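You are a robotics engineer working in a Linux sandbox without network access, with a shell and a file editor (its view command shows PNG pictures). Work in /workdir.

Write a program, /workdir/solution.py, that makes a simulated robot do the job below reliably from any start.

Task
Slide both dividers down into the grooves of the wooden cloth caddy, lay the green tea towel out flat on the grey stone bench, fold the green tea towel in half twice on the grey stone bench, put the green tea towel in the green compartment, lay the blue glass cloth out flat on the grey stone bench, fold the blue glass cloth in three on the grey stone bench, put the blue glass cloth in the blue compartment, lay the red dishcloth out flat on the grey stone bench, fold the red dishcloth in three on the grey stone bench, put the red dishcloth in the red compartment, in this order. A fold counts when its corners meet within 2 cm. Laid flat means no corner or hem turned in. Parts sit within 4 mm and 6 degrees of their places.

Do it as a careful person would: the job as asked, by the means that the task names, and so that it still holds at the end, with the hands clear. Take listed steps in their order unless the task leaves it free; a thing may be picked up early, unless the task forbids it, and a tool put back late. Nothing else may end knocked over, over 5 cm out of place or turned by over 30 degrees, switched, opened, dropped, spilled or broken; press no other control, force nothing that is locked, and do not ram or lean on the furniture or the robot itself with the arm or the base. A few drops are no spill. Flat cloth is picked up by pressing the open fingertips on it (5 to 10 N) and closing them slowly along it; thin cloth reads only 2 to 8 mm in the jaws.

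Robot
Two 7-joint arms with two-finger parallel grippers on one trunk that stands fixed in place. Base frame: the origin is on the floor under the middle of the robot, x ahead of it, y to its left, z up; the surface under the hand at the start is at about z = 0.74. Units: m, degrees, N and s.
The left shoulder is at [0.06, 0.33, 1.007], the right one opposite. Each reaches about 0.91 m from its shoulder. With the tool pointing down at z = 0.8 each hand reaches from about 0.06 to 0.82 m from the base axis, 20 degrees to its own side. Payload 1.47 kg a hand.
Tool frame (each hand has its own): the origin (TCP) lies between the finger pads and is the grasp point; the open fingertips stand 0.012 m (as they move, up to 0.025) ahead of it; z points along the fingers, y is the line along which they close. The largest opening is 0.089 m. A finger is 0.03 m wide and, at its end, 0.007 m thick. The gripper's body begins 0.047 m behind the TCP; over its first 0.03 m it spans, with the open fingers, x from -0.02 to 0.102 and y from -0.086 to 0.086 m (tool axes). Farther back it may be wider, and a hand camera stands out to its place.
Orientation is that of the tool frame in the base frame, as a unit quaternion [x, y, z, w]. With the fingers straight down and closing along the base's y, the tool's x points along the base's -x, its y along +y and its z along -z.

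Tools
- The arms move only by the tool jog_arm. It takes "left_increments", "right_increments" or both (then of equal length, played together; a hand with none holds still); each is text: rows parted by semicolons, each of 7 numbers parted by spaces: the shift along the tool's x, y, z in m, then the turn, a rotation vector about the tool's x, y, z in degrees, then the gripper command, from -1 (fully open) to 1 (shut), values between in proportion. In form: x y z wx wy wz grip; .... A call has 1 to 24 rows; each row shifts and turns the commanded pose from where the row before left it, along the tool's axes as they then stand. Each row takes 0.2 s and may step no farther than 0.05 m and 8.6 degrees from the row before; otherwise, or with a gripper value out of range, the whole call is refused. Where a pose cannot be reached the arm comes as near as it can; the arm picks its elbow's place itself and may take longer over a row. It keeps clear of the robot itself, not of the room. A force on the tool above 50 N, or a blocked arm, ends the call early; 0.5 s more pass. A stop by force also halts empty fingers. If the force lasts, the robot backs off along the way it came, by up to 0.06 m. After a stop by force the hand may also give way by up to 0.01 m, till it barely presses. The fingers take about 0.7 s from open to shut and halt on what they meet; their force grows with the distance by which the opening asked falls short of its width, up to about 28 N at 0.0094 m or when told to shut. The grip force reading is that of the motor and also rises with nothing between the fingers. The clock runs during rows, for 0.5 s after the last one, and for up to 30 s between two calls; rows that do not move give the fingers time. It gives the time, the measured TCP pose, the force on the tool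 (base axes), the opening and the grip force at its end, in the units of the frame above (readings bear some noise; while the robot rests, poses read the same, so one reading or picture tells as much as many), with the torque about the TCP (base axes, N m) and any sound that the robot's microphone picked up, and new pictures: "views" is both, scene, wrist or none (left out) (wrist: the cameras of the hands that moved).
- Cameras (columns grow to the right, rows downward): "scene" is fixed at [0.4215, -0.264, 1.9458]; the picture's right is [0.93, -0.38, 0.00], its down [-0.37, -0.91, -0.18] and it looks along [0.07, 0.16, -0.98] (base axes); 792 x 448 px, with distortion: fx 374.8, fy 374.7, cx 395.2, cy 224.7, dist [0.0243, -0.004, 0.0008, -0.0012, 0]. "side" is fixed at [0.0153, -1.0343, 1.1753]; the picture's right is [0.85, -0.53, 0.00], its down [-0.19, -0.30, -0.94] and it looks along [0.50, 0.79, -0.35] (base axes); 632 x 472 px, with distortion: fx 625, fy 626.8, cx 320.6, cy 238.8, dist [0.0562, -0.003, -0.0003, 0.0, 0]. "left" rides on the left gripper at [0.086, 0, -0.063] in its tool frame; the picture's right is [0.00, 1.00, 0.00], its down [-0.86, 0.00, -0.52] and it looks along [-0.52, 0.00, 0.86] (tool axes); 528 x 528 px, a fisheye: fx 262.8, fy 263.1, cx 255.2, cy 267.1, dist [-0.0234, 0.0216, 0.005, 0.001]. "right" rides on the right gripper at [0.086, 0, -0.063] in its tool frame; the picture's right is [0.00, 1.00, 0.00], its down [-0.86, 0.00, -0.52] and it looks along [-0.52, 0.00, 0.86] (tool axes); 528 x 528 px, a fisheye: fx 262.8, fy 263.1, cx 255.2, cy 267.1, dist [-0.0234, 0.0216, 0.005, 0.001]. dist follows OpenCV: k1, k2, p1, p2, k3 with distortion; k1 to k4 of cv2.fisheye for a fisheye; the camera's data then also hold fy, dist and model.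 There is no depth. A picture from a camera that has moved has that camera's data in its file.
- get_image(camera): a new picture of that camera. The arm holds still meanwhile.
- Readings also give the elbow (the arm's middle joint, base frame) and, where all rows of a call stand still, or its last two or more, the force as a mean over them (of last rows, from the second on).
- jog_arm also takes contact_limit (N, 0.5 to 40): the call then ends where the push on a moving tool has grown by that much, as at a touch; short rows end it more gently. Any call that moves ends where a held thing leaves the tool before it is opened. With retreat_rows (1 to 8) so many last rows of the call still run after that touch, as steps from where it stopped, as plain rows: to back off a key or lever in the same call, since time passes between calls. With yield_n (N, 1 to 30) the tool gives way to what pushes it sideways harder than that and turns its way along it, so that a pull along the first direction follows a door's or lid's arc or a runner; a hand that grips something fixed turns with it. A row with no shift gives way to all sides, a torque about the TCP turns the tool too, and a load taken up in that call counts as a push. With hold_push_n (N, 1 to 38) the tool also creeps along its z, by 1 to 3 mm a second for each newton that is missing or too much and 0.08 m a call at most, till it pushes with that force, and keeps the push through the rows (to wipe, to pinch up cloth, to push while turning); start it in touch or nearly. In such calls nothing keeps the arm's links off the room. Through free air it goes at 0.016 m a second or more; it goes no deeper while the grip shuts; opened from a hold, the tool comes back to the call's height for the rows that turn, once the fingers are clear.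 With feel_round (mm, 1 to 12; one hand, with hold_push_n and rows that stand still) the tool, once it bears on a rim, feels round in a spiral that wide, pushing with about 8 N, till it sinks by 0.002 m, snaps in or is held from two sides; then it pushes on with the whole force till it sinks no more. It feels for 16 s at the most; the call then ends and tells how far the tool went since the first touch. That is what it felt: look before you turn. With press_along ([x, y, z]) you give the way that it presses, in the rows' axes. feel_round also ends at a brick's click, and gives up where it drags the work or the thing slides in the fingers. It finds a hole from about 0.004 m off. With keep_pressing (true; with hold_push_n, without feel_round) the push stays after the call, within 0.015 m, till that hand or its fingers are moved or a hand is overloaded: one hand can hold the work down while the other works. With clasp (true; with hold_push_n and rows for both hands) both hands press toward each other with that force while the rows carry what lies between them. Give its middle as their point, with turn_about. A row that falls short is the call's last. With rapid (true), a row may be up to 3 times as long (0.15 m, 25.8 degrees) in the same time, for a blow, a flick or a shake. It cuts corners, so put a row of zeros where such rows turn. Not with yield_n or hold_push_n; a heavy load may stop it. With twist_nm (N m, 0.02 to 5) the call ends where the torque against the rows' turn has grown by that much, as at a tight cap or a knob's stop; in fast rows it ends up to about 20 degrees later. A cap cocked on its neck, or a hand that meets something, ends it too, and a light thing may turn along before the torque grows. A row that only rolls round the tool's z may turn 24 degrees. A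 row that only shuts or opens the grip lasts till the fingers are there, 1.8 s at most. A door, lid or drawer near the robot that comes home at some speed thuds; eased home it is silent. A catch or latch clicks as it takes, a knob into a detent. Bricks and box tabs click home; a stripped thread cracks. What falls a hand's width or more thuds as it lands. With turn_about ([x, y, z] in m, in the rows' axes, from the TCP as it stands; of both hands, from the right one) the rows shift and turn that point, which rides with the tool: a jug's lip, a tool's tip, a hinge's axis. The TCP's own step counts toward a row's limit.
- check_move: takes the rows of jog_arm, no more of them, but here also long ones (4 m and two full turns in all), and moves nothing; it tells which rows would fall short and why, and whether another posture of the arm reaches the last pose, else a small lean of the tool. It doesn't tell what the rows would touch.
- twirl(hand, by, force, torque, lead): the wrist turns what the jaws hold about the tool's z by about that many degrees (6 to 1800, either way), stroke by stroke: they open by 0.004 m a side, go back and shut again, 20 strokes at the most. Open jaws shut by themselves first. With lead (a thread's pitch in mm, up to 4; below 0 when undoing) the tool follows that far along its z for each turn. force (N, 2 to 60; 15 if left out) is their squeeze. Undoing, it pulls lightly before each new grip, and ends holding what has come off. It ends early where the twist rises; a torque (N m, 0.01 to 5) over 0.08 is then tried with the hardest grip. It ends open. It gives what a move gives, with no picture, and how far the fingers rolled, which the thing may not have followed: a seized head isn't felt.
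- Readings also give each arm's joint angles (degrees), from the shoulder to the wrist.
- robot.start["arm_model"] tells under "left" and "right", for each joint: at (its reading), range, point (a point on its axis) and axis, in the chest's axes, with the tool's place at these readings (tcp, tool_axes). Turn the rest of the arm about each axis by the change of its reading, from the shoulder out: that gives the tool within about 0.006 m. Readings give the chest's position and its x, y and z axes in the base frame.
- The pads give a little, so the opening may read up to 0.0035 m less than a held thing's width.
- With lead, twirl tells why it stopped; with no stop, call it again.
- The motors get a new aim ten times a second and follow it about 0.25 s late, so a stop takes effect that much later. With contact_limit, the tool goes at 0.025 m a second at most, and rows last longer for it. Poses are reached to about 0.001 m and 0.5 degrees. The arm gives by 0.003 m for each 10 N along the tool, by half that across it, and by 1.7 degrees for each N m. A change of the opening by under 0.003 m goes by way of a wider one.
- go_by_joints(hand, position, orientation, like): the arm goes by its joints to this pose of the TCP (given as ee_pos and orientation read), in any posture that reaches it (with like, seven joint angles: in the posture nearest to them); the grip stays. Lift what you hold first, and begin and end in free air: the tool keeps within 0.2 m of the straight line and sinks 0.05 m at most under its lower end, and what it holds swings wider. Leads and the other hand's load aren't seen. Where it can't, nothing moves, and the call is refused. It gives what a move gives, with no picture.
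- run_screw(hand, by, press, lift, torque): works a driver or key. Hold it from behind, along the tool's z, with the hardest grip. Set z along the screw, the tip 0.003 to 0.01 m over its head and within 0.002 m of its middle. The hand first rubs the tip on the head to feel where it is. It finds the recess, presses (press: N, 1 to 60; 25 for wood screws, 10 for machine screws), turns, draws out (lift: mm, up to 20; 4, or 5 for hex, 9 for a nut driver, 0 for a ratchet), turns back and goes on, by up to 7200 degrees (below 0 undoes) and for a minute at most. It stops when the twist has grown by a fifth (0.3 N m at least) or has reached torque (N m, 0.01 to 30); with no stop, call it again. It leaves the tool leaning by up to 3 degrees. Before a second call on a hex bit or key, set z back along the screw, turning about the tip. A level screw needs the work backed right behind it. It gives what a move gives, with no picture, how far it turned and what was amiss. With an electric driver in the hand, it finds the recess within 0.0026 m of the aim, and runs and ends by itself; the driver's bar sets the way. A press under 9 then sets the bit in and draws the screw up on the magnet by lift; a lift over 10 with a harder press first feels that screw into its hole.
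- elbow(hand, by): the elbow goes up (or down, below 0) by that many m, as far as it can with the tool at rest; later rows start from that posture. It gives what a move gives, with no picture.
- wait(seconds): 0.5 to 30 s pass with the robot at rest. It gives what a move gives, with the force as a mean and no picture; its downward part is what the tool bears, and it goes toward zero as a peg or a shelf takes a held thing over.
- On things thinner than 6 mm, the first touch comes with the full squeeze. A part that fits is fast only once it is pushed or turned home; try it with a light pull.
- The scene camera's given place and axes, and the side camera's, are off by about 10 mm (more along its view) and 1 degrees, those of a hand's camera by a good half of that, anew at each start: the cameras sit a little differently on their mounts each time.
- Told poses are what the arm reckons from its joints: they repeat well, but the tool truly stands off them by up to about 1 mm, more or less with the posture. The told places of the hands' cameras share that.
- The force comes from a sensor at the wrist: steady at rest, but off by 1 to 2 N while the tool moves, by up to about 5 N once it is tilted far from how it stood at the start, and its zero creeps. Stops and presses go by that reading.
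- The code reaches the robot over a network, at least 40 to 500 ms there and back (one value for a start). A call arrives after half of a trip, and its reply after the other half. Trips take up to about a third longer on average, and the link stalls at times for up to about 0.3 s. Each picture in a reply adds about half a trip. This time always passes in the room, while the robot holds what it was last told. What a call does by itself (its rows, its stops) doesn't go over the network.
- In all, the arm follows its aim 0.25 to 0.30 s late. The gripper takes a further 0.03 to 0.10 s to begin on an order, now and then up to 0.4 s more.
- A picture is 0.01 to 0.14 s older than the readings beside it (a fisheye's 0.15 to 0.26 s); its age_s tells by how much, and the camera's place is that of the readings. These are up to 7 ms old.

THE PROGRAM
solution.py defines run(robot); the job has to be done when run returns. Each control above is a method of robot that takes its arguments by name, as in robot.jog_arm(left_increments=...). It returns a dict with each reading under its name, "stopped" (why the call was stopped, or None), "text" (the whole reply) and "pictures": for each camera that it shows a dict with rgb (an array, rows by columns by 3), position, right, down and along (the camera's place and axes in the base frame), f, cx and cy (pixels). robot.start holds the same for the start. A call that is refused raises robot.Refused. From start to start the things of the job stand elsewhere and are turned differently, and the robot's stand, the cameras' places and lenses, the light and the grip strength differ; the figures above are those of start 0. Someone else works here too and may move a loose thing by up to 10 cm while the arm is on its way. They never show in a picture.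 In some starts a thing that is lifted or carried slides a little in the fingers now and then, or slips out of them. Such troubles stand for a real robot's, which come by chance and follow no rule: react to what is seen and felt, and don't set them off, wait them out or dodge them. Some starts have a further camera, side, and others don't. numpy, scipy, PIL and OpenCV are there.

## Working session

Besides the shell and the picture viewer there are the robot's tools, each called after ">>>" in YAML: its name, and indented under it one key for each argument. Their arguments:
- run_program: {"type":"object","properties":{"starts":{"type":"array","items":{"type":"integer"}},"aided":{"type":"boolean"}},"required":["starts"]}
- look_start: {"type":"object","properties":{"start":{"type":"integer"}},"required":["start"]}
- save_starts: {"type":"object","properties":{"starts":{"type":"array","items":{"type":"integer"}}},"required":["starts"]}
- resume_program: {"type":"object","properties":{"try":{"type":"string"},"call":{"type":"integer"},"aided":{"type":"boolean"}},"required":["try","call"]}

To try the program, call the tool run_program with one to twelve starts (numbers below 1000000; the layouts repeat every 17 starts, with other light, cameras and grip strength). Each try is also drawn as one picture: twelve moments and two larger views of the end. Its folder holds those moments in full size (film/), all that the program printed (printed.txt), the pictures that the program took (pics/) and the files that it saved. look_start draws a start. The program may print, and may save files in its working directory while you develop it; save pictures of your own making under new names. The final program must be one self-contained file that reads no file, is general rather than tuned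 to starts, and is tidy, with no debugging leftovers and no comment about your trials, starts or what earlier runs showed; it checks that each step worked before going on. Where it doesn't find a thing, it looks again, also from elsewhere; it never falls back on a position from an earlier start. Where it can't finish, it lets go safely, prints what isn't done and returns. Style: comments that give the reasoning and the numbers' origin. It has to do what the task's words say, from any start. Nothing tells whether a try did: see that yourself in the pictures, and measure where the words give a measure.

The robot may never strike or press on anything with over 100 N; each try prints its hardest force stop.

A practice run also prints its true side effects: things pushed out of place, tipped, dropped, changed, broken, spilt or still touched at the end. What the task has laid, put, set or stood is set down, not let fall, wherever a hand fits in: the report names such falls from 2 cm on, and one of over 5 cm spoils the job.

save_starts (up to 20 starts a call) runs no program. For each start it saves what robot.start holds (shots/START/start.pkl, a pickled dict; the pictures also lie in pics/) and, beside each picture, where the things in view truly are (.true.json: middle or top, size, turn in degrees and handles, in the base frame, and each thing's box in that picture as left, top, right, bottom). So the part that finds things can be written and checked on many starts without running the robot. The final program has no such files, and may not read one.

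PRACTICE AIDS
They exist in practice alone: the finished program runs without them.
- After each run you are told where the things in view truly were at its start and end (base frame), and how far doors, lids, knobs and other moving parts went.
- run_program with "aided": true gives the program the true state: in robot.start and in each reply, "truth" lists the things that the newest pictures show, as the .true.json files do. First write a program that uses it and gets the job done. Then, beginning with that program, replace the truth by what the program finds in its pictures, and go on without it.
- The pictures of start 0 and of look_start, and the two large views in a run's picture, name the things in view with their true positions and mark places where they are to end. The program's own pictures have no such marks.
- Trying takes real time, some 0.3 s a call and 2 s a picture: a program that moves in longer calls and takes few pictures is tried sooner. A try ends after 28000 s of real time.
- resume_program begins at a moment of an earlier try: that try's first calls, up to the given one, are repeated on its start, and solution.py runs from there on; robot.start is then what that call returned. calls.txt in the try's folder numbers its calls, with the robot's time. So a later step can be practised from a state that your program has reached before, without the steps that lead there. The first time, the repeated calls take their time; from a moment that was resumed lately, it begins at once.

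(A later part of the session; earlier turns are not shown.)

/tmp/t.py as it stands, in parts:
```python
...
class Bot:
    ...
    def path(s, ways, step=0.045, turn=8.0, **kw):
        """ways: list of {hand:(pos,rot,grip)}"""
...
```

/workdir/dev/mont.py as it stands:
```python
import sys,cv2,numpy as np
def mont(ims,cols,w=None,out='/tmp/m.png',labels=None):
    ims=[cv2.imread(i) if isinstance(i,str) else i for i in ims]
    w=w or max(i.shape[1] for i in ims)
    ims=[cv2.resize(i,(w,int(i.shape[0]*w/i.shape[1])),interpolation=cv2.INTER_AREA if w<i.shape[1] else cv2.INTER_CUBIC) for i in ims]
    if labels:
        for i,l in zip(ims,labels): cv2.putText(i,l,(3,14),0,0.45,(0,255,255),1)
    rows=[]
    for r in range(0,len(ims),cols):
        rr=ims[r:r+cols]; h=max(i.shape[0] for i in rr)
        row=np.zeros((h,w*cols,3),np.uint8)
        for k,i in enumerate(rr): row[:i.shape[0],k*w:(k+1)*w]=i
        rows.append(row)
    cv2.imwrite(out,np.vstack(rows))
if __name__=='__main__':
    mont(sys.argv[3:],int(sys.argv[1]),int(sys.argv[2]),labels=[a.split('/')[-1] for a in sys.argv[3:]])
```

>>> run_program:
  starts: [1,15,13,2,7,12]
  aided: true

```text
start 1: the program ran to its end; ended at 33 s after 15 calls; force stops 0; side effects: none; picture: runs/003_start1/film.png
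truly, at the start (base frame, m): wooden cloth caddy middle [0.595, -0.265, 0.765], turned 76.0 degrees; caddy divider middle [0.586, -0.548, 0.766], turned 5.0 degrees; caddy divider middle [0.59, -0.592, 0.766], turned 5.0 degrees; green tea towel middle [0.837, 0.264, 0.765], its own corners [[0.737, 0.308, 0.741], [0.782, 0.184, 0.741], [0.878, 0.181, 0.743], [0.867, 0.36, 0.753]], 22% lying open; grey stone bench top [0.612, -0.4, 0.74], turned -90.0 degrees; green compartment top [0.479, -0.237, 0.745], turned 76.0 degrees; blue glass cloth middle [0.405, 0.259, 0.758], its own corners [[0.474, 0.296, 0.741], [0.473, 0.211, 0.741], [0.319, 0.181, 0.741], [0.45, 0.27, 0.767]], 27% lying open; blue compartment top [0.622, -0.272, 0.745], turned 76.0 degrees; red dishcloth middle [0.582, 0.325, 0.755], its own corners [[0.579, 0.332, 0.741], [0.631, 0.251, 0.759], [0.476, 0.242, 0.741], [0.53, 0.45, 0.741]], 45% lying open; red compartment top [0.738, -0.3, 0.745], turned 76.0 degrees
truly, at the end (base frame, m): wooden cloth caddy middle [0.595, -0.265, 0.765], turned 76.0 degrees; caddy divider middle [0.586, -0.548, 0.766], turned 5.0 degrees; caddy divider middle [0.59, -0.592, 0.766], turned 5.0 degrees; green tea towel middle [0.837, 0.264, 0.765], its own corners [[0.737, 0.308, 0.741], [0.782, 0.184, 0.741], [0.878, 0.181, 0.743], [0.867, 0.36, 0.753]], 22% lying open; grey stone bench top [0.612, -0.4, 0.74], turned -90.0 degrees; green compartment top [0.479, -0.237, 0.745], turned 76.0 degrees; blue glass cloth middle [0.404, 0.26, 0.756], its own corners [[0.472, 0.305, 0.741], [0.473, 0.211, 0.741], [0.319, 0.181, 0.741], [0.445, 0.271, 0.764]], 28% lying open; blue compartment top [0.622, -0.272, 0.745], turned 76.0 degrees; red dishcloth middle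 [0.53, 0.067, 0.751], its own corners [[0.469, 0.028, 0.745], [0.506, 0.107, 0.744], [0.459, 0.063, 0.744], [0.666, 0.078, 0.776]], 32% lying open; red compartment top [0.738, -0.3, 0.745], turned 76.0 degrees
, 0.971], [0.384, 0.167, 0.95]], 'top_z': 1.179, 'own_corners': [[0.431, 0.167, 0.974], [0.454, 0.071, 0.877], [0.455, 0.157, 0.947], [0.451, 0.149, 1.179]], 'lies_open': 0.19}]
#12 image left real 1.9 sim 23.6 stop None
     left [0.4504, 0.1482, 1.1764] F [-0.1, 0.2, -0.6] gap 0.0024 24.8 elb [0.0829, 0.318, 1.304] [21.2, -5.1, 3.4, 87.9, 0.4, 97.6, -95.3]
     right [0.45, -0.15, 1.1001] F [0.4, 0.5, -1.9] gap 0.0887 0.1 elb [0.062, -0.331, 1.305] [-8.1, -9.8, -1.1, 153.8, 110.2, 100.0, -144.4]
TRUTH [{'name': 'red dishcloth', 'centre': [0.446, 0.13, 1.019], 'corners': [[0.385, 0.106, 0.922], [0.491, 0.094, 0.91], [0.509, 0.167, 0.971], [0.388, 0.169, 0.949]], 'top_z': 1.179, 'own_corners': [[0.435, 0.167, 0.973], [0.454, 0.069, 0.877], [0.459, 0.156, 0.948], [0.451, 0.149, 1.179]], 'lies_open': 0.19}]
#13 jog ['left'] 24 {'views': 'wrist'} real 20.6 sim 29.5 stop None
     left [0.6116, 0.0595, 0.7754] F [0.3, -0.1, 0.1] gap 0.0024 24.7 elb [0.284, 0.262, 1.191] [13.4, 41.9, 15.7, 91.4, -14.2, 48.1, 34.6]
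     right [0.45, -0.15, 1.1] F [0.8, 0.1, -2.0] gap 0.0887 0.0 elb [0.062, -0.331, 1.305] [-8.1, -9.8, -1.1, 153.8, 110.2, 100.0, -144.4]
TRUTH [{'name': 'red dishcloth', 'centre': [0.525, 0.065, 0.751], 'corners': [[0.45, 0.123, 0.749], [0.454, 0.001, 0.741], [0.64, 0.055, 0.747], [0.63, 0.083, 0.75]], 'top_z': 0.778, 'own_corners': [[0.459, 0.028, 0.745], [0.504, 0.107, 0.744], [0.448, 0.062, 0.742], [0.613, 0.059, 0.778]], 'lies_open': 0.29}]
#14 jog ['left'] 1 {} real 4.1 sim 30.9 stop None
     left [0.6126, 0.0589, 0.7758] F [-0.1, 0.5, -0.1] gap 0.0536 0.1 elb [0.284, 0.262, 1.191] [13.5, 42.0, 15.7, 91.1, -14.1, 48.3, 34.5]
     right [0.45, -0.15, 1.1001] F [0.4, 0.5, -1.7] gap 0.0887 0.1 elb [0.062, -0.331, 1.305] [-8.1, -9.8, -1.1, 153.8, 110.2, 100.0, -144.4]
#15 jog ['left'] 8 {'views': 'wrist'} real 8.4 sim 33.3 stop None
     left [0.4189, 0.059, 0.9999] F [0.2, 0.1, -0.1] gap 0.0887 0.0 elb [0.0749, 0.305, 1.303] [13.2, -5.4, 23.1, 117.0, 2.0, 67.9, 35.6]
     right [0.45, -0.1499, 1.1001] F [0.8, 0.2, -2.4] gap 0.0887 0.1 elb [0.062, -0.331, 1.305] [-8.1, -9.8, -1.1, 153.8, 110.2, 100.1, -144.4]
TRUTH [{'name': 'red dishcloth', 'centre': [0.53, 0.067, 0.751], 'corners': [[0.451, 0.122, 0.748], [0.459, 0.001, 0.741], [0.666, 0.078, 0.776], [0.665, 0.085, 0.762]], 'top_z': 0.776, 'own_corners': [[0.469, 0.028, 0.745], [0.506, 0.107, 0.744], [0.459, 0.063, 0.744], [0.666, 0.078, 0.776]], 'lies_open': 0.32}]
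wall clock 1798024381.014555

start 15: the program ran to its end; ended at 39 s after 16 calls; force stops 0; side effects: none; picture: runs/003_start15/film.png
truly, at the start (base frame, m): wooden cloth caddy middle [0.64, -0.311, 0.765], turned -82.0 degrees; caddy divider middle [0.51, -0.553, 0.766], turned 0.0 degrees; caddy divider middle [0.51, -0.597, 0.766], turned 0.0 degrees; green tea towel middle [0.818, 0.333, 0.761], its own corners [[0.72, 0.327, 0.741], [0.796, 0.243, 0.744], [0.845, 0.403, 0.788], [0.794, 0.469, 0.741]], 25% lying open; grey stone bench top [0.612, -0.4, 0.74], turned -90.0 degrees; green compartment top [0.758, -0.294, 0.745], turned -82.0 degrees; blue glass cloth middle [0.383, 0.23, 0.759], its own corners [[0.444, 0.271, 0.741], [0.47, 0.24, 0.753], [0.314, 0.137, 0.742], [0.428, 0.216, 0.769]], 25% lying open; blue compartment top [0.612, -0.316, 0.745], turned -82.0 degrees; red dishcloth middle [0.572, 0.242, 0.754], its own corners [[0.575, 0.26, 0.741], [0.637, 0.157, 0.751], [0.512, 0.173, 0.741], [0.542, 0.369, 0.741]], 40% lying open; red compartment top [0.494, -0.333, 0.745], turned -82.0 degrees
truly, at the end (base frame, m): wooden cloth caddy middle [0.64, -0.311, 0.765], turned -82.0 degrees; caddy divider middle [0.51, -0.553, 0.766], turned 0.0 degrees; caddy divider middle [0.51, -0.597, 0.766], turned 0.0 degrees; green tea towel middle [0.818, 0.333, 0.761], its own corners [[0.72, 0.327, 0.741], [0.796, 0.243, 0.744], [0.845, 0.403, 0.788], [0.794, 0.469, 0.741]], 25% lying open; grey stone bench top [0.612, -0.4, 0.74], turned -90.0 degrees; green compartment top [0.758, -0.294, 0.745], turned -82.0 degrees; blue glass cloth middle [0.383, 0.23, 0.759], its own corners [[0.444, 0.271, 0.741],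 [0.47, 0.244, 0.752], [0.314, 0.137, 0.742], [0.429, 0.216, 0.769]], 25% lying open; blue compartment top [0.612, -0.316, 0.745], turned -82.0 degrees; red dishcloth middle [0.521, 0.069, 0.749], its own corners [[0.456, 0.057, 0.748], [0.484, 0.125, 0.741], [0.446, 0.022, 0.743], [0.644, 0.045, 0.771]], 40% lying open; red compartment top [0.494, -0.333, 0.745], turned -82.0 degrees
    right [0.45, -0.15, 1.1001] F [-0.8, 0.7, 0.2] gap 0.0889 0.1 elb [0.0601, -0.332, 1.3049] [-7.4, -10.1, -1.8, 153.9, 110.2, 99.5, -143.9]
TRUTH [{'name': 'red dishcloth', 'centre': [0.45, 0.13, 1.009], 'corners': [[0.403, 0.077, 0.912], [0.476, 0.077, 0.859], [0.494, 0.191, 0.961], [0.397, 0.158, 0.937]], 'top_z': 1.165, 'own_corners': [[0.421, 0.177, 0.969], [0.476, 0.077, 0.859], [0.454, 0.169, 0.934], [0.458, 0.165, 1.158]], 'lies_open': 0.19}]
#13 jog ['left'] 24 {} real 19.7 sim 32.8 stop None
     left [0.594, 0.0596, 0.8046] F [0.2, -0.1, 0.1] gap 0.0023 27.8 elb [0.264, 0.2632, 1.2129] [14.8, 36.3, 14.4, 95.1, -10.8, 49.9, 33.4]
     right [0.45, -0.1499, 1.1001] F [-0.8, 0.9, 0.4] gap 0.0889 0.2 elb [0.0601, -0.332, 1.3049] [-7.4, -10.1, -1.8, 153.9, 110.2, 99.5, -143.9]
#14 jog ['left'] 1 {'views': 'wrist'} real 5.2 sim 33.9 stop None
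     left [0.6255, 0.0591, 0.7749] F [0.0, -0.1, 0.1] gap 0.0023 27.7 elb [0.2891, 0.2549, 1.1812] [15.3, 44.2, 13.1, 86.7, -11.6, 50.4, 32.2]
     right [0.4499, -0.1498, 1.1001] F [-0.8, 0.9, 0.3] gap 0.0889 0.2 elb [0.0601, -0.332, 1.3049] [-7.4, -10.2, -1.8, 154.0, 110.2, 99.5, -143.9]
TRUTH [{'name': 'red dishcloth', 'centre': [0.521, 0.067, 0.75], 'corners': [[0.447, 0.151, 0.741], [0.467, -0.034, 0.741], [0.649, 0.058, 0.749], [0.453, 0.157, 0.753]], 'top_z': 0.785, 'own_corners': [[0.455, 0.058, 0.75], [0.484, 0.125, 0.741], [0.445, 0.022, 0.743], [0.607, 0.059, 0.76]], 'lies_open': 0.38}]
#15 jog ['left'] 1 {} real 8.1 sim 36.2 stop None
     left [0.6255, 0.0591, 0.7744] F [0.1, -0.1, 0.1] gap 0.0534 0.0 elb [0.2891, 0.2549, 1.1812] [15.4, 44.3, 13.1, 86.7, -11.5, 50.3, 32.6]
     right [0.45, -0.1499, 1.1001] F [-0.7, 0.8, 0.4] gap 0.0889 0.0 elb [0.0601, -0.332, 1.3049] [-7.4, -10.1, -1.8, 153.9, 110.2, 99.5, -143.9]
#16 jog ['left'] 8 {'views': 'wrist'} real 8.0 sim 38.7 stop None
     left [0.4198, 0.0614, 1.0001] F [0.4, -0.3, 0.3] gap 0.0889 0.1 elb [0.0748, 0.3068, 1.303] [15.8, -5.5, 20.1, 117.2, 2.1, 67.9, 34.7]
     right [0.45, -0.1499, 1.1] F [-0.6, 0.8, 0.3] gap 0.0889 0.2 elb [0.0601, -0.332, 1.3049] [-7.4, -10.1, -1.8, 153.9, 110.2, 99.5, -143.9]
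TRUTH [{'name': 'red dishcloth', 'centre': [0.521, 0.069, 0.749], 'corners': [[0.447, 0.151, 0.741], [0.468, -0.035, 0.742], [0.656, 0.045, 0.763], [0.616, 0.098, 0.753]], 'top_z': 0.783, 'own_corners': [[0.456, 0.057, 0.748], [0.484, 0.125, 0.741], [0.446, 0.022, 0.743], [0.644, 0.045, 0.771]], 'lies_open': 0.4}]
wall clock 1798024388.0118248

start 13: the program ran to its end; ended at 36 s after 15 calls; force stops 0; side effects: none; picture: runs/003_start13/film.png
truly, at the start (base frame, m): wooden cloth caddy middle [0.588, -0.175, 0.765], turned -94.0 degrees; caddy divider middle [0.512, -0.485, 0.766], turned -4.0 degrees; caddy divider middle [0.509, -0.529, 0.766], turned -4.0 degrees; green tea towel middle [0.828, 0.322, 0.764], its own corners [[0.732, 0.35, 0.751], [0.791, 0.249, 0.741], [0.854, 0.267, 0.748], [0.86, 0.455, 0.741]], 22% lying open; grey stone bench top [0.612, -0.35, 0.74], turned -90.0 degrees; green compartment top [0.707, -0.184, 0.745], turned -94.0 degrees; blue glass cloth middle [0.405, 0.293, 0.759], its own corners [[0.485, 0.313, 0.741], [0.485, 0.259, 0.761], [0.315, 0.223, 0.741], [0.444, 0.26, 0.767]], 27% lying open; blue compartment top [0.56, -0.173, 0.745], turned -94.0 degrees; red dishcloth middle [0.575, 0.32, 0.754], its own corners [[0.592, 0.349, 0.741], [0.635, 0.254, 0.741], [0.452, 0.327, 0.749], [0.577, 0.446, 0.741]], 41% lying open; red compartment top [0.441, -0.164, 0.745], turned -94.0 degrees
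truly, at the end (base frame, m): wooden cloth caddy middle [0.588, -0.175, 0.765], turned -94.0 degrees; caddy divider middle [0.512, -0.485, 0.766], turned -4.0 degrees; caddy divider middle [0.509, -0.529, 0.766], turned -4.0 degrees; green tea towel middle [0.828, 0.322, 0.764], its own corners [[0.732, 0.35, 0.751], [0.791, 0.249, 0.741], [0.854, 0.267, 0.748], [0.86, 0.455, 0.741]], 22% lying open; grey stone bench top [0.612, -0.35, 0.74], turned -90.0 degrees; green compartment top [0.707, -0.184, 0.745], turned -94.0 degrees; blue glass cloth middle [0.517, 0.07, 0.754], its own corners [[0.433, 0.077, 0.753], [0.458, 0.003, 0.775], [0.526, 0.041, 0.75], [0.555, 0.005, 0.741]], 40% lying open; blue compartment top [0.56, -0.173, 0.745], turned -94.0 degrees; red dishcloth middle [0.509, 0.163, 0.749], its own corners [[0.579, 0.31, 0.741], [0.589, 0.108, 0.741], [0.462, 0.069, 0.773], [0.413, 0.127, 0.741]], 46% lying open; red compartment top [0.441, -0.164, 0.745], turned -94.0 degrees
81, 0.975]], 'top_z': 1.19, 'own_corners': [[0.456, 0.139, 0.938], [0.388, 0.123, 0.987], [0.46, 0.163, 1.154], [0.396, 0.157, 1.097]], 'lies_open': 0.11}]
#12 image left real 3.5 sim 25.3 stop None
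     left [0.4515, 0.1503, 1.1781] F [0.3, -0.1, -0.1] gap 0.0032 27.8 elb [0.0819, 0.319, 1.3038] [23.4, -5.3, 1.3, 87.9, 0.0, 97.4, -95.5]
     right [0.4499, -0.15, 1.0999] F [0.5, 0.4, 0.5] gap 0.0888 0.1 elb [0.061, -0.3309, 1.305] [-7.9, -10.0, -1.3, 154.0, 110.4, 99.8, -144.2]
TRUTH [{'name': 'blue glass cloth', 'centre': [0.432, 0.129, 1.082], 'corners': [[0.397, 0.158, 1.098], [0.398, 0.086, 0.992], [0.475, 0.122, 0.975], [0.44, 0.182, 0.975]], 'top_z': 1.19, 'own_corners': [[0.456, 0.139, 0.938], [0.39, 0.125, 0.987], [0.46, 0.163, 1.154], [0.397, 0.158, 1.098]], 'lies_open': 0.11}]
#13 jog ['left'] 23 {'views': 'wrist'} real 25.6 sim 31.9 stop None
     left [0.5493, 0.0605, 0.774] F [0.6, 0.0, 0.1] gap 0.0032 28.0 elb [0.249, 0.261, 1.226] [16.7, 32.6, 13.2, 107.0, -10.6, 41.5, 36.2]
     right [0.4499, -0.15, 1.0999] F [0.3, 0.5, 0.4] gap 0.0888 0.1 elb [0.061, -0.3309, 1.305] [-7.9, -10.0, -1.3, 154.0, 110.4, 99.8, -144.2]
TRUTH [{'name': 'blue glass cloth', 'centre': [0.516, 0.068, 0.756], 'corners': [[0.404, 0.126, 0.764], [0.477, -0.01, 0.764], [0.599, 0.039, 0.752], [0.524, 0.131, 0.756]], 'top_z': 0.787, 'own_corners': [[0.432, 0.076, 0.754], [0.454, 0.004, 0.775], [0.533, 0.061, 0.75], [0.555, 0.002, 0.741]], 'lies_open': 0.37}]
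#14 jog ['left'] 1 {} real 7.4 sim 33.6 stop None
     left [0.5494, 0.0605, 0.7749] F [0.3, 0.1, 0.2] gap 0.0528 0.1 elb [0.2491, 0.2611, 1.2271] [16.7, 32.5, 13.2, 107.0, -10.6, 41.6, 36.0]
     right [0.4499, -0.15, 1.0999] F [0.4, 0.5, 0.3] gap 0.0888 0.1 elb [0.061, -0.3309, 1.305] [-7.9, -10.0, -1.3, 154.0, 110.4, 99.8, -144.2]
#15 jog ['left'] 7 {'views': 'wrist'} real 10.1 sim 36.0 stop None
     left [0.42, 0.0592, 1.0001] F [-0.1, 0.0, 0.4] gap 0.0888 0.1 elb [0.0769, 0.307, 1.3031] [17.1, -5.1, 19.1, 116.8, 1.8, 68.0, 35.5]
     right [0.4498, -0.1499, 1.0999] F [0.2, 0.5, 0.8] gap 0.0888 0.0 elb [0.061, -0.3309, 1.305] [-7.9, -10.0, -1.3, 154.0, 110.4, 99.8, -144.2]
TRUTH [{'name': 'blue glass cloth', 'centre': [0.517, 0.07, 0.754], 'corners': [[0.402, 0.127, 0.764], [0.468, -0.006, 0.769], [0.611, 0.053, 0.747], [0.582, 0.106, 0.766]], 'top_z': 0.787, 'own_corners': [[0.433, 0.077, 0.753], [0.458, 0.003, 0.775], [0.526, 0.041, 0.75], [0.555, 0.005, 0.741]], 'lies_open': 0.4}]
wall clock 1798024388.32585

start 2: the program ran to its end; ended at 30 s after 15 calls; force stops 0; side effects: none; picture: runs/003_start2/film.png
truly, at the start (base frame, m): wooden cloth caddy middle [0.461, -0.295, 0.765], turned 90.0 degrees; caddy divider middle [0.52, -0.55, 0.766], turned 12.0 degrees; caddy divider middle [0.529, -0.593, 0.766], turned 12.0 degrees; green tea towel middle [0.717, 0.273, 0.762], its own corners [[0.648, 0.321, 0.743], [0.676, 0.197, 0.741], [0.795, 0.207, 0.742], [0.762, 0.397, 0.741]], 23% lying open; grey stone bench top [0.512, -0.4, 0.74], turned -90.0 degrees; green compartment top [0.342, -0.295, 0.745], turned 90.0 degrees; blue glass cloth middle [0.308, 0.249, 0.758], its own corners [[0.37, 0.306, 0.741], [0.386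, 0.256, 0.747], [0.249, 0.162, 0.741], [0.334, 0.256, 0.772]], 26% lying open; blue compartment top [0.49, -0.295, 0.745], turned 90.0 degrees; red dishcloth middle [0.471, 0.232, 0.755], its own corners [[0.48, 0.26, 0.741], [0.53, 0.171, 0.759], [0.366, 0.251, 0.779], [0.49, 0.352, 0.741]], 38% lying open; red compartment top [0.609, -0.296, 0.745], turned 90.0 degrees
truly, at the end (base frame, m): wooden cloth caddy middle [0.461, -0.295, 0.765], turned 90.0 degrees; caddy divider middle [0.52, -0.55, 0.766], turned 12.0 degrees; caddy divider middle [0.529, -0.593, 0.766], turned 12.0 degrees; green tea towel middle [0.717, 0.273, 0.762], its own corners [[0.648, 0.321, 0.743], [0.676, 0.197, 0.741], [0.795, 0.207, 0.742], [0.762, 0.397, 0.741]], 23% lying open; grey stone bench top [0.512, -0.4, 0.74], turned -90.0 degrees; green compartment top [0.342, -0.295, 0.745], turned 90.0 degrees; blue glass cloth middle [0.502, 0.061, 0.748], its own corners [[0.415, 0.167, 0.756], [0.381, 0.001, 0.741], [0.482, 0.046, 0.745], [0.512, 0.006, 0.741]], 50% lying open; blue compartment top [0.49, -0.295, 0.745], turned 90.0 degrees; red dishcloth middle [0.471, 0.232, 0.754], its own corners [[0.48, 0.26, 0.741], [0.531, 0.172, 0.76], [0.345, 0.261, 0.741], [0.49, 0.352, 0.741]], 40% lying open; red compartment top [0.609, -0.296, 0.745], turned 90.0 degrees
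op_z': 1.17, 'own_corners': [[0.456, 0.134, 0.926], [0.394, 0.148, 0.937], [0.496, 0.136, 1.073], [0.398, 0.138, 1.064]], 'lies_open': 0.15}]
#12 image left real 1.2 sim 21.8 stop None
     left [0.4489, 0.1496, 1.1771] F [-0.2, -0.1, 0.1] gap 0.0024 27.6 elb [0.081, 0.3201, 1.304] [24.5, -5.7, 0.4, 88.4, 0.0, 97.3, -95.1]
     right [0.4503, -0.1498, 1.1] F [-0.2, 0.7, 0.6] gap 0.0888 0.1 elb [0.0612, -0.3311, 1.3049] [-8.2, -9.9, -0.9, 153.8, 110.2, 99.9, -144.2]
TRUTH [{'name': 'blue glass cloth', 'centre': [0.435, 0.123, 1.053], 'corners': [[0.392, 0.125, 0.958], [0.449, 0.052, 0.971], [0.497, 0.137, 1.073], [0.419, 0.19, 1.044]], 'top_z': 1.17, 'own_corners': [[0.455, 0.134, 0.926], [0.395, 0.146, 0.937], [0.497, 0.137, 1.073], [0.398, 0.137, 1.063]], 'lies_open': 0.15}]
#13 jog ['left'] 22 {'views': 'wrist'} real 19.2 sim 27.0 stop None
     left [0.5608, 0.0573, 0.7768] F [-0.1, -0.1, 0.7] gap 0.0024 27.3 elb [0.2541, 0.258, 1.2209] [17.1, 34.0, 12.7, 104.1, -10.3, 42.8, 35.2]
     right [0.4502, -0.1498, 1.0999] F [-0.2, 0.4, 0.6] gap 0.0888 0.1 elb [0.0612, -0.3311, 1.3049] [-8.2, -9.9, -0.9, 153.8, 110.2, 99.8, -144.2]
TRUTH [{'name': 'blue glass cloth', 'centre': [0.5, 0.069, 0.749], 'corners': [[0.384, 0.001, 0.741], [0.509, -0.026, 0.763], [0.587, 0.084, 0.746], [0.405, 0.168, 0.762]], 'top_z': 0.778, 'own_corners': [[0.405, 0.168, 0.762], [0.384, 0.001, 0.741], [0.48, 0.065, 0.75], [0.515, 0.014, 0.741]], 'lies_open': 0.48}]
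#14 jog ['left'] 1 {} real 6.0 sim 28.2 stop None
     left [0.5612, 0.0584, 0.7758] F [0.0, 0.1, 0.2] gap 0.0536 0.1 elb [0.2541, 0.258, 1.2209] [17.1, 34.1, 12.6, 104.0, -10.3, 42.8, 35.1]
     right [0.4503, -0.1498, 1.0999] F [-0.1, 0.6, 0.8] gap 0.0888 0.1 elb [0.0612, -0.3311, 1.3049] [-8.2, -9.9, -1.0, 153.8, 110.2, 99.9, -144.2]
#15 jog ['left'] 7 {'views': 'wrist'} real 7.0 sim 30.4 stop None
     left [0.4198, 0.0599, 1.0011] F [-0.2, -0.2, 0.3] gap 0.0888 0.0 elb [0.077, 0.3069, 1.3029] [17.5, -5.2, 18.5, 116.8, 2.0, 68.1, 35.2]
     right [0.4502, -0.1497, 1.1] F [0.0, 0.6, 0.5] gap 0.0888 0.0 elb [0.0612, -0.3311, 1.3049] [-8.2, -9.9, -1.0, 153.8, 110.2, 99.9, -144.2]
TRUTH [{'name': 'blue glass cloth', 'centre': [0.502, 0.061, 0.748], 'corners': [[0.381, 0.001, 0.741], [0.507, -0.038, 0.757], [0.603, 0.06, 0.751], [0.415, 0.167, 0.756]], 'top_z': 0.78, 'own_corners': [[0.415, 0.167, 0.756], [0.381, 0.001, 0.741], [0.482, 0.046, 0.745], [0.512, 0.006, 0.741]], 'lies_open': 0.5}]
wall clock 1798024388.1831698

start 7: the program ran to its end; ended at 37 s after 16 calls; force stops 1, the hardest at 50 N; side effects: none; picture: runs/003_start7/film.png
truly, at the start (base frame, m): wooden cloth caddy middle [0.525, -0.223, 0.765], turned 73.0 degrees; caddy divider middle [0.42, -0.539, 0.766], turned -5.0 degrees; caddy divider middle [0.416, -0.583, 0.766], turned -5.0 degrees; green tea towel middle [0.716, 0.271, 0.763], its own corners [[0.631, 0.304, 0.741], [0.667, 0.175, 0.745], [0.755, 0.291, 0.757], [0.718, 0.426, 0.742]], 26% lying open; grey stone bench top [0.512, -0.4, 0.74], turned -90.0 degrees; green compartment top [0.411, -0.189, 0.745], turned 73.0 degrees; blue glass cloth middle [0.299, 0.246, 0.764], its own corners [[0.349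, 0.293, 0.741], [0.395, 0.249, 0.742], [0.252, 0.137, 0.746], [0.318, 0.241, 0.77]], 30% lying open; blue compartment top [0.552, -0.232, 0.745], turned 73.0 degrees; red dishcloth middle [0.479, 0.288, 0.757], its own corners [[0.489, 0.296, 0.741], [0.453, 0.258, 0.741], [0.463, 0.356, 0.755], [0.538, 0.328, 0.741]], 21% lying open; red compartment top [0.666, -0.267, 0.745], turned 73.0 degrees
truly, at the end (base frame, m): wooden cloth caddy middle [0.525, -0.223, 0.765], turned 73.0 degrees; caddy divider middle [0.42, -0.539, 0.766], turned -5.0 degrees; caddy divider middle [0.416, -0.583, 0.766], turned -5.0 degrees; green tea towel middle [0.513, 0.052, 0.754], its own corners [[0.493, 0.08, 0.741], [0.334, 0.01, 0.744], [0.589, 0.082, 0.741], [0.719, 0.072, 0.747]], 42% lying open; grey stone bench top [0.512, -0.4, 0.74], turned -90.0 degrees; green compartment top [0.411, -0.189, 0.745], turned 73.0 degrees; blue glass cloth middle [0.299, 0.246, 0.764], its own corners [[0.349, 0.293, 0.741], [0.395, 0.249, 0.742], [0.252, 0.137, 0.746], [0.318, 0.241, 0.77]], 30% lying open; blue compartment top [0.552, -0.232, 0.745], turned 73.0 degrees; red dishcloth middle [0.479, 0.288, 0.757], its own corners [[0.489, 0.296, 0.741], [0.453, 0.258, 0.741], [0.463, 0.358, 0.754], [0.54, 0.327, 0.741]], 22% lying open; red compartment top [0.666, -0.267, 0.745], turned 73.0 degrees
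{'name': 'green tea towel', 'centre': [0.456, 0.152, 1.009], 'corners': [[0.377, 0.147, 0.931], [0.439, 0.076, 1.038], [0.53, 0.161, 0.847], [0.451, 0.213, 0.793]], 'top_z': 1.25, 'own_corners': [[0.407, 0.114, 0.875], [0.451, 0.213, 0.793], [0.434, 0.084, 1.004], [0.446, 0.135, 1.25]], 'lies_open': 0.12}]
#13 jog ['left'] 24 {} real 18.7 sim 31.5 stop None
     left [0.6038, 0.0595, 0.9009] F [0.0, -0.3, 0.1] gap 0.0028 7.0 elb [0.2438, 0.2692, 1.2329] [14.1, 30.8, 15.8, 87.0, -8.8, 63.5, 31.7]
     right [0.45, -0.1502, 1.0997] F [0.6, 0.4, 1.6] gap 0.0887 0.1 elb [0.0608, -0.3298, 1.305] [-9.0, -10.0, -0.4, 153.8, 110.1, 99.8, -144.0]
#14 jog ['left'] 4 {'views': 'wrist'} real 9.0 sim 33.0 stop stopped in row 4 (left hand): the force on the tool passed its limit at 50 N (the readings are from after the stop); the commanded pose is now the measured one
     left [0.6907, 0.061, 0.8039] F [-0.9, -0.3, 0.1] gap 0.0028 5.8 elb [0.3172, 0.2442, 1.1301] [16.0, 55.7, 12.5, 60.7, -11.1, 65.1, 28.1]
     right [0.4499, -0.1502, 1.0998] F [0.3, 0.5, 1.4] gap 0.0887 0.0 elb [0.0608, -0.3298, 1.305] [-9.0, -10.0, -0.4, 153.8, 110.1, 99.9, -144.1]
TRUTH [{'name': 'green tea towel', 'centre': [0.513, 0.052, 0.755], 'corners': [[0.316, 0.052, 0.751], [0.334, 0.01, 0.744], [0.699, 0.028, 0.743], [0.707, 0.061, 0.799]], 'top_z': 0.799, 'own_corners': [[0.493, 0.08, 0.741], [0.334, 0.01, 0.744], [0.589, 0.081, 0.741], [0.707, 0.061, 0.799]], 'lies_open': 0.42}]
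#15 jog ['left'] 1 {} real 5.4 sim 34.3 stop None
     left [0.6909, 0.061, 0.8055] F [-0.1, -0.4, 0.1] gap 0.0533 0.1 elb [0.3172, 0.2442, 1.1301] [16.0, 55.6, 12.5, 60.8, -11.1, 65.2, 28.1]
     right [0.45, -0.1502, 1.0997] F [0.5, 0.6, 1.3] gap 0.0887 0.1 elb [0.0608, -0.3298, 1.305] [-9.0, -10.0, -0.4, 153.8, 110.1, 99.9, -144.0]
#16 jog ['left'] 9 {'views': 'wrist'} real 3.8 sim 37.0 stop None
     left [0.4199, 0.0605, 1.0] F [0.1, 0.0, 0.0] gap 0.0887 0.0 elb [0.0759, 0.3072, 1.303] [16.4, -5.3, 19.6, 117.0, 2.0, 68.0, 34.9]
     right [0.45, -0.1501, 1.0997] F [0.8, 0.7, 1.1] gap 0.0887 0.1 elb [0.0608, -0.3298, 1.305] [-9.0, -10.0, -0.4, 153.8, 110.1, 99.9, -144.1]
TRUTH [{'name': 'green tea towel', 'centre': [0.513, 0.052, 0.754], 'corners': [[0.319, 0.038, 0.742], [0.688, 0.018, 0.75], [0.719, 0.072, 0.747], [0.355, 0.102, 0.743]], 'top_z': 0.789, 'own_corners': [[0.493, 0.08, 0.741], [0.334, 0.01, 0.744], [0.589, 0.082, 0.741], [0.719, 0.072, 0.747]], 'lies_open': 0.42}]
wall clock 1798024394.0984015

start 12: the program ran to its end; ended at 36 s after 15 calls; force stops 0; side effects: none; picture: runs/003_start12/film.png
truly, at the start (base frame, m): wooden cloth caddy middle [0.474, -0.321, 0.765], turned -97.0 degrees; caddy divider middle [0.457, -0.551, 0.766], turned 3.0 degrees; caddy divider middle [0.46, -0.595, 0.766], turned 3.0 degrees; green tea towel middle [0.721, 0.303, 0.762], its own corners [[0.644, 0.341, 0.741], [0.691, 0.212, 0.741], [0.763, 0.341, 0.804], [0.754, 0.438, 0.742]], 24% lying open; grey stone bench top [0.512, -0.4, 0.74], turned -90.0 degrees; green compartment top [0.592, -0.336, 0.745], turned -97.0 degrees; blue glass cloth middle [0.295, 0.266, 0.755], its own corners [[0.373, 0.281, 0.741], [0.387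, 0.24, 0.749], [0.223, 0.206, 0.697], [0.328, 0.233, 0.757]], 28% lying open; blue compartment top [0.446, -0.317, 0.745], turned -97.0 degrees; red dishcloth middle [0.476, 0.263, 0.761], its own corners [[0.506, 0.3, 0.741], [0.521, 0.171, 0.757], [0.5, 0.252, 0.796], [0.45, 0.361, 0.741]], 27% lying open; red compartment top [0.328, -0.302, 0.745], turned -97.0 degrees
truly, at the end (base frame, m): wooden cloth caddy middle [0.474, -0.321, 0.765], turned -97.0 degrees; caddy divider middle [0.457, -0.551, 0.766], turned 3.0 degrees; caddy divider middle [0.46, -0.595, 0.766], turned 3.0 degrees; green tea towel middle [0.53, 0.055, 0.756], its own corners [[0.516, 0.169, 0.741], [0.539, 0.066, 0.78], [0.433, 0.04, 0.768], [0.395, 0.067, 0.741]], 24% lying open; grey stone bench top [0.512, -0.4, 0.74], turned -90.0 degrees; green compartment top [0.592, -0.336, 0.745], turned -97.0 degrees; blue glass cloth middle [0.295, 0.266, 0.755], its own corners [[0.373, 0.281, 0.741], [0.387, 0.24, 0.749], [0.223, 0.206, 0.697], [0.328, 0.233, 0.757]], 28% lying open; blue compartment top [0.446, -0.317, 0.745], turned -97.0 degrees; red dishcloth middle [0.476, 0.263, 0.761], its own corners [[0.506, 0.3, 0.741], [0.521, 0.171, 0.757], [0.5, 0.252, 0.796], [0.45, 0.361, 0.741]], 27% lying open; red compartment top [0.328, -0.302, 0.745], turned -97.0 degrees
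078]], 'top_z': 1.265, 'own_corners': [[0.485, 0.046, 1.092], [0.444, 0.165, 1.204], [0.409, 0.192, 1.078], [0.402, 0.125, 1.004]], 'lies_open': 0.13}]
#12 image left real 2.4 sim 25.6 stop None
     left [0.4484, 0.1525, 1.2555] F [-0.6, 0.0, 0.0] gap 0.004 6.3 elb [0.1202, 0.3042, 1.2971] [18.7, 2.5, 6.2, 64.6, -0.2, 112.8, -95.2]
     right [0.4501, -0.1501, 1.1003] F [-2.7, 1.7, 2.0] gap 0.0888 0.0 elb [0.061, -0.3308, 1.305] [-8.8, -9.9, -0.4, 153.9, 110.4, 100.0, -143.9]
TRUTH [{'name': 'green tea towel', 'centre': [0.43, 0.127, 1.163], 'corners': [[0.353, 0.117, 1.086], [0.485, 0.05, 1.089], [0.502, 0.151, 1.213], [0.414, 0.182, 1.075]], 'top_z': 1.265, 'own_corners': [[0.485, 0.05, 1.089], [0.444, 0.165, 1.204], [0.414, 0.182, 1.075], [0.413, 0.111, 1.005]], 'lies_open': 0.12}]
#13 jog ['left'] 22 {'views': 'wrist'} real 27.6 sim 31.2 stop None
     left [0.5618, 0.0584, 0.7782] F [-0.6, 0.3, 5.1] gap 0.0044 7.2 elb [0.26, 0.2701, 1.219] [12.1, 34.9, 18.3, 103.3, -14.8, 44.3, 38.2]
     right [0.4499, -0.1501, 1.1003] F [-2.7, 1.8, 2.3] gap 0.0888 0.1 elb [0.0608, -0.3299, 1.3049] [-8.8, -10.0, -0.4, 154.0, 110.4, 99.9, -143.9]
TRUTH [{'name': 'green tea towel', 'centre': [0.525, 0.055, 0.757], 'corners': [[0.389, 0.053, 0.747], [0.446, -0.024, 0.751], [0.602, 0.068, 0.769], [0.51, 0.157, 0.741]], 'top_z': 0.793, 'own_corners': [[0.51, 0.157, 0.741], [0.53, 0.057, 0.746], [0.429, 0.055, 0.77], [0.389, 0.053, 0.747]], 'lies_open': 0.21}]
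#14 jog ['left'] 1 {} real 11.8 sim 33.4 stop None
     left [0.5623, 0.0588, 0.7793] F [-0.1, 0.2, 0.5] gap 0.0532 0.0 elb [0.26, 0.2701, 1.219] [12.2, 34.7, 18.2, 103.4, -14.6, 44.2, 38.4]
     right [0.4501, -0.1501, 1.1003] F [-2.7, 1.8, 2.1] gap 0.0888 0.1 elb [0.061, -0.331, 1.3054] [-8.8, -9.9, -0.4, 153.9, 110.4, 100.0, -143.9]
#15 jog ['left'] 7 {'views': 'wrist'} real 6.3 sim 35.6 stop None
     left [0.4176, 0.0621, 0.9959] F [0.2, 0.0, 0.4] gap 0.0888 0.2 elb [0.072, 0.305, 1.3029] [10.6, -6.0, 25.2, 118.2, 2.7, 67.2, 34.1]
     right [0.45, -0.15, 1.1003] F [-2.6, 1.9, 1.9] gap 0.0888 0.1 elb [0.061, -0.331, 1.3054] [-8.8, -9.9, -0.4, 153.9, 110.4, 100.0, -143.9]
TRUTH [{'name': 'green tea towel', 'centre': [0.53, 0.055, 0.756], 'corners': [[0.395, 0.067, 0.741], [0.447, -0.037, 0.741], [0.615, 0.034, 0.749], [0.516, 0.169, 0.741]], 'top_z': 0.791, 'own_corners': [[0.516, 0.169, 0.741], [0.539, 0.066, 0.78], [0.433, 0.04, 0.768], [0.395, 0.067, 0.741]], 'lies_open': 0.24}]
wall clock 1798024399.6263502
```

```bash
cd /workdir/runs; grep "wall clock" */printed.txt
```

```text
003_start1/printed.txt:wall clock 1798024282.4139626
003_start1/printed.txt:wall clock 1798024381.014555
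003_start12/printed.txt:wall clock 1798024272.6009393
003_start12/printed.txt:wall clock 1798024399.6263502
003_start13/printed.txt:wall clock 1798024270.0320654
003_start13/printed.txt:wall clock 1798024388.32585
003_start15/printed.txt:wall clock 1798024279.4195483
003_start15/printed.txt:wall clock 1798024388.0118248
003_start2/printed.txt:wall clock 1798024288.477841
003_start2/printed.txt:wall clock 1798024388.1831698
003_start7/printed.txt:wall clock 1798024287.8676474
003_start7/printed.txt:wall clock 1798024394.0984015
```

```bash
cd /workdir/runs; ls 003_start1/pics/*.png | xargs -n1 basename | tr '\n' ' '; python3 - <<'EOF'
import sys,glob; sys.path.insert(0,'/workdir/dev')
from mont import *
ims=[]
for s in (1,2,7):
    f=sorted(glob.glob(f'003_start{s}/pics/*.png'))[4:]
    L=[a for a in f if 'left' in a]; R=[a for a in f if 'right' in a]
    ims+=[L[0],L[1],R[0],R[2],L[-1]]
mont(ims,5,400)
EOF
grep -A1 "^#[3-6] " 003_start1/printed.txt | cut -c1-120
```

```text
000_left.png 000_right.png 000_scene.png 000_side.png 004_left.png 006_left.png 008_left.png 009_right.png 012_right.png 014_right.png 015_left.png 016_left.png 019_left.png #3 jog ['left'] 12 {'views': 'wrist'} real 12.6 sim 11.1 stop None
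     left [0.5367, 0.4317, 0.7653] F [-0.2, 0.1, 0.2] gap 0.0597 0.0 elb [0.2219, 0.3369, 1.2559] [2.0, 23.1, -13.9, 124
--
#4 jog ['left'] 3 {'hold_push_n': 6} real 3.5 sim 12.4 stop None
     left [0.5377, 0.4318, 0.7624] F [-0.6, -0.6, 5.1] gap 0.06 0.8 elb [0.2251, 0.3381, 1.255] [1.6, 23.7, -13.6, 124.4
--
#5 jog ['left'] 4 {'hold_push_n': 6, 'views': 'wrist'} real 8.5 sim 15.1 stop None
     left [0.538, 0.4321, 0.7661] F [-0.9, 0.2, 5.3] gap 0.0024 25.0 elb [0.222, 0.337, 1.2562] [1.8, 23.1, -13.7, 124.4
--
#6 jog ['left'] 14 {'views': 'wrist'} real 13.2 sim 18.7 stop None
     left [0.4502, 0.1482, 1.176] F [-0.1, 0.1, -0.4] gap 0.0024 24.5 elb [0.081, 0.316, 1.3041] [16.7, -5.4, 7.6, 88.2,
```

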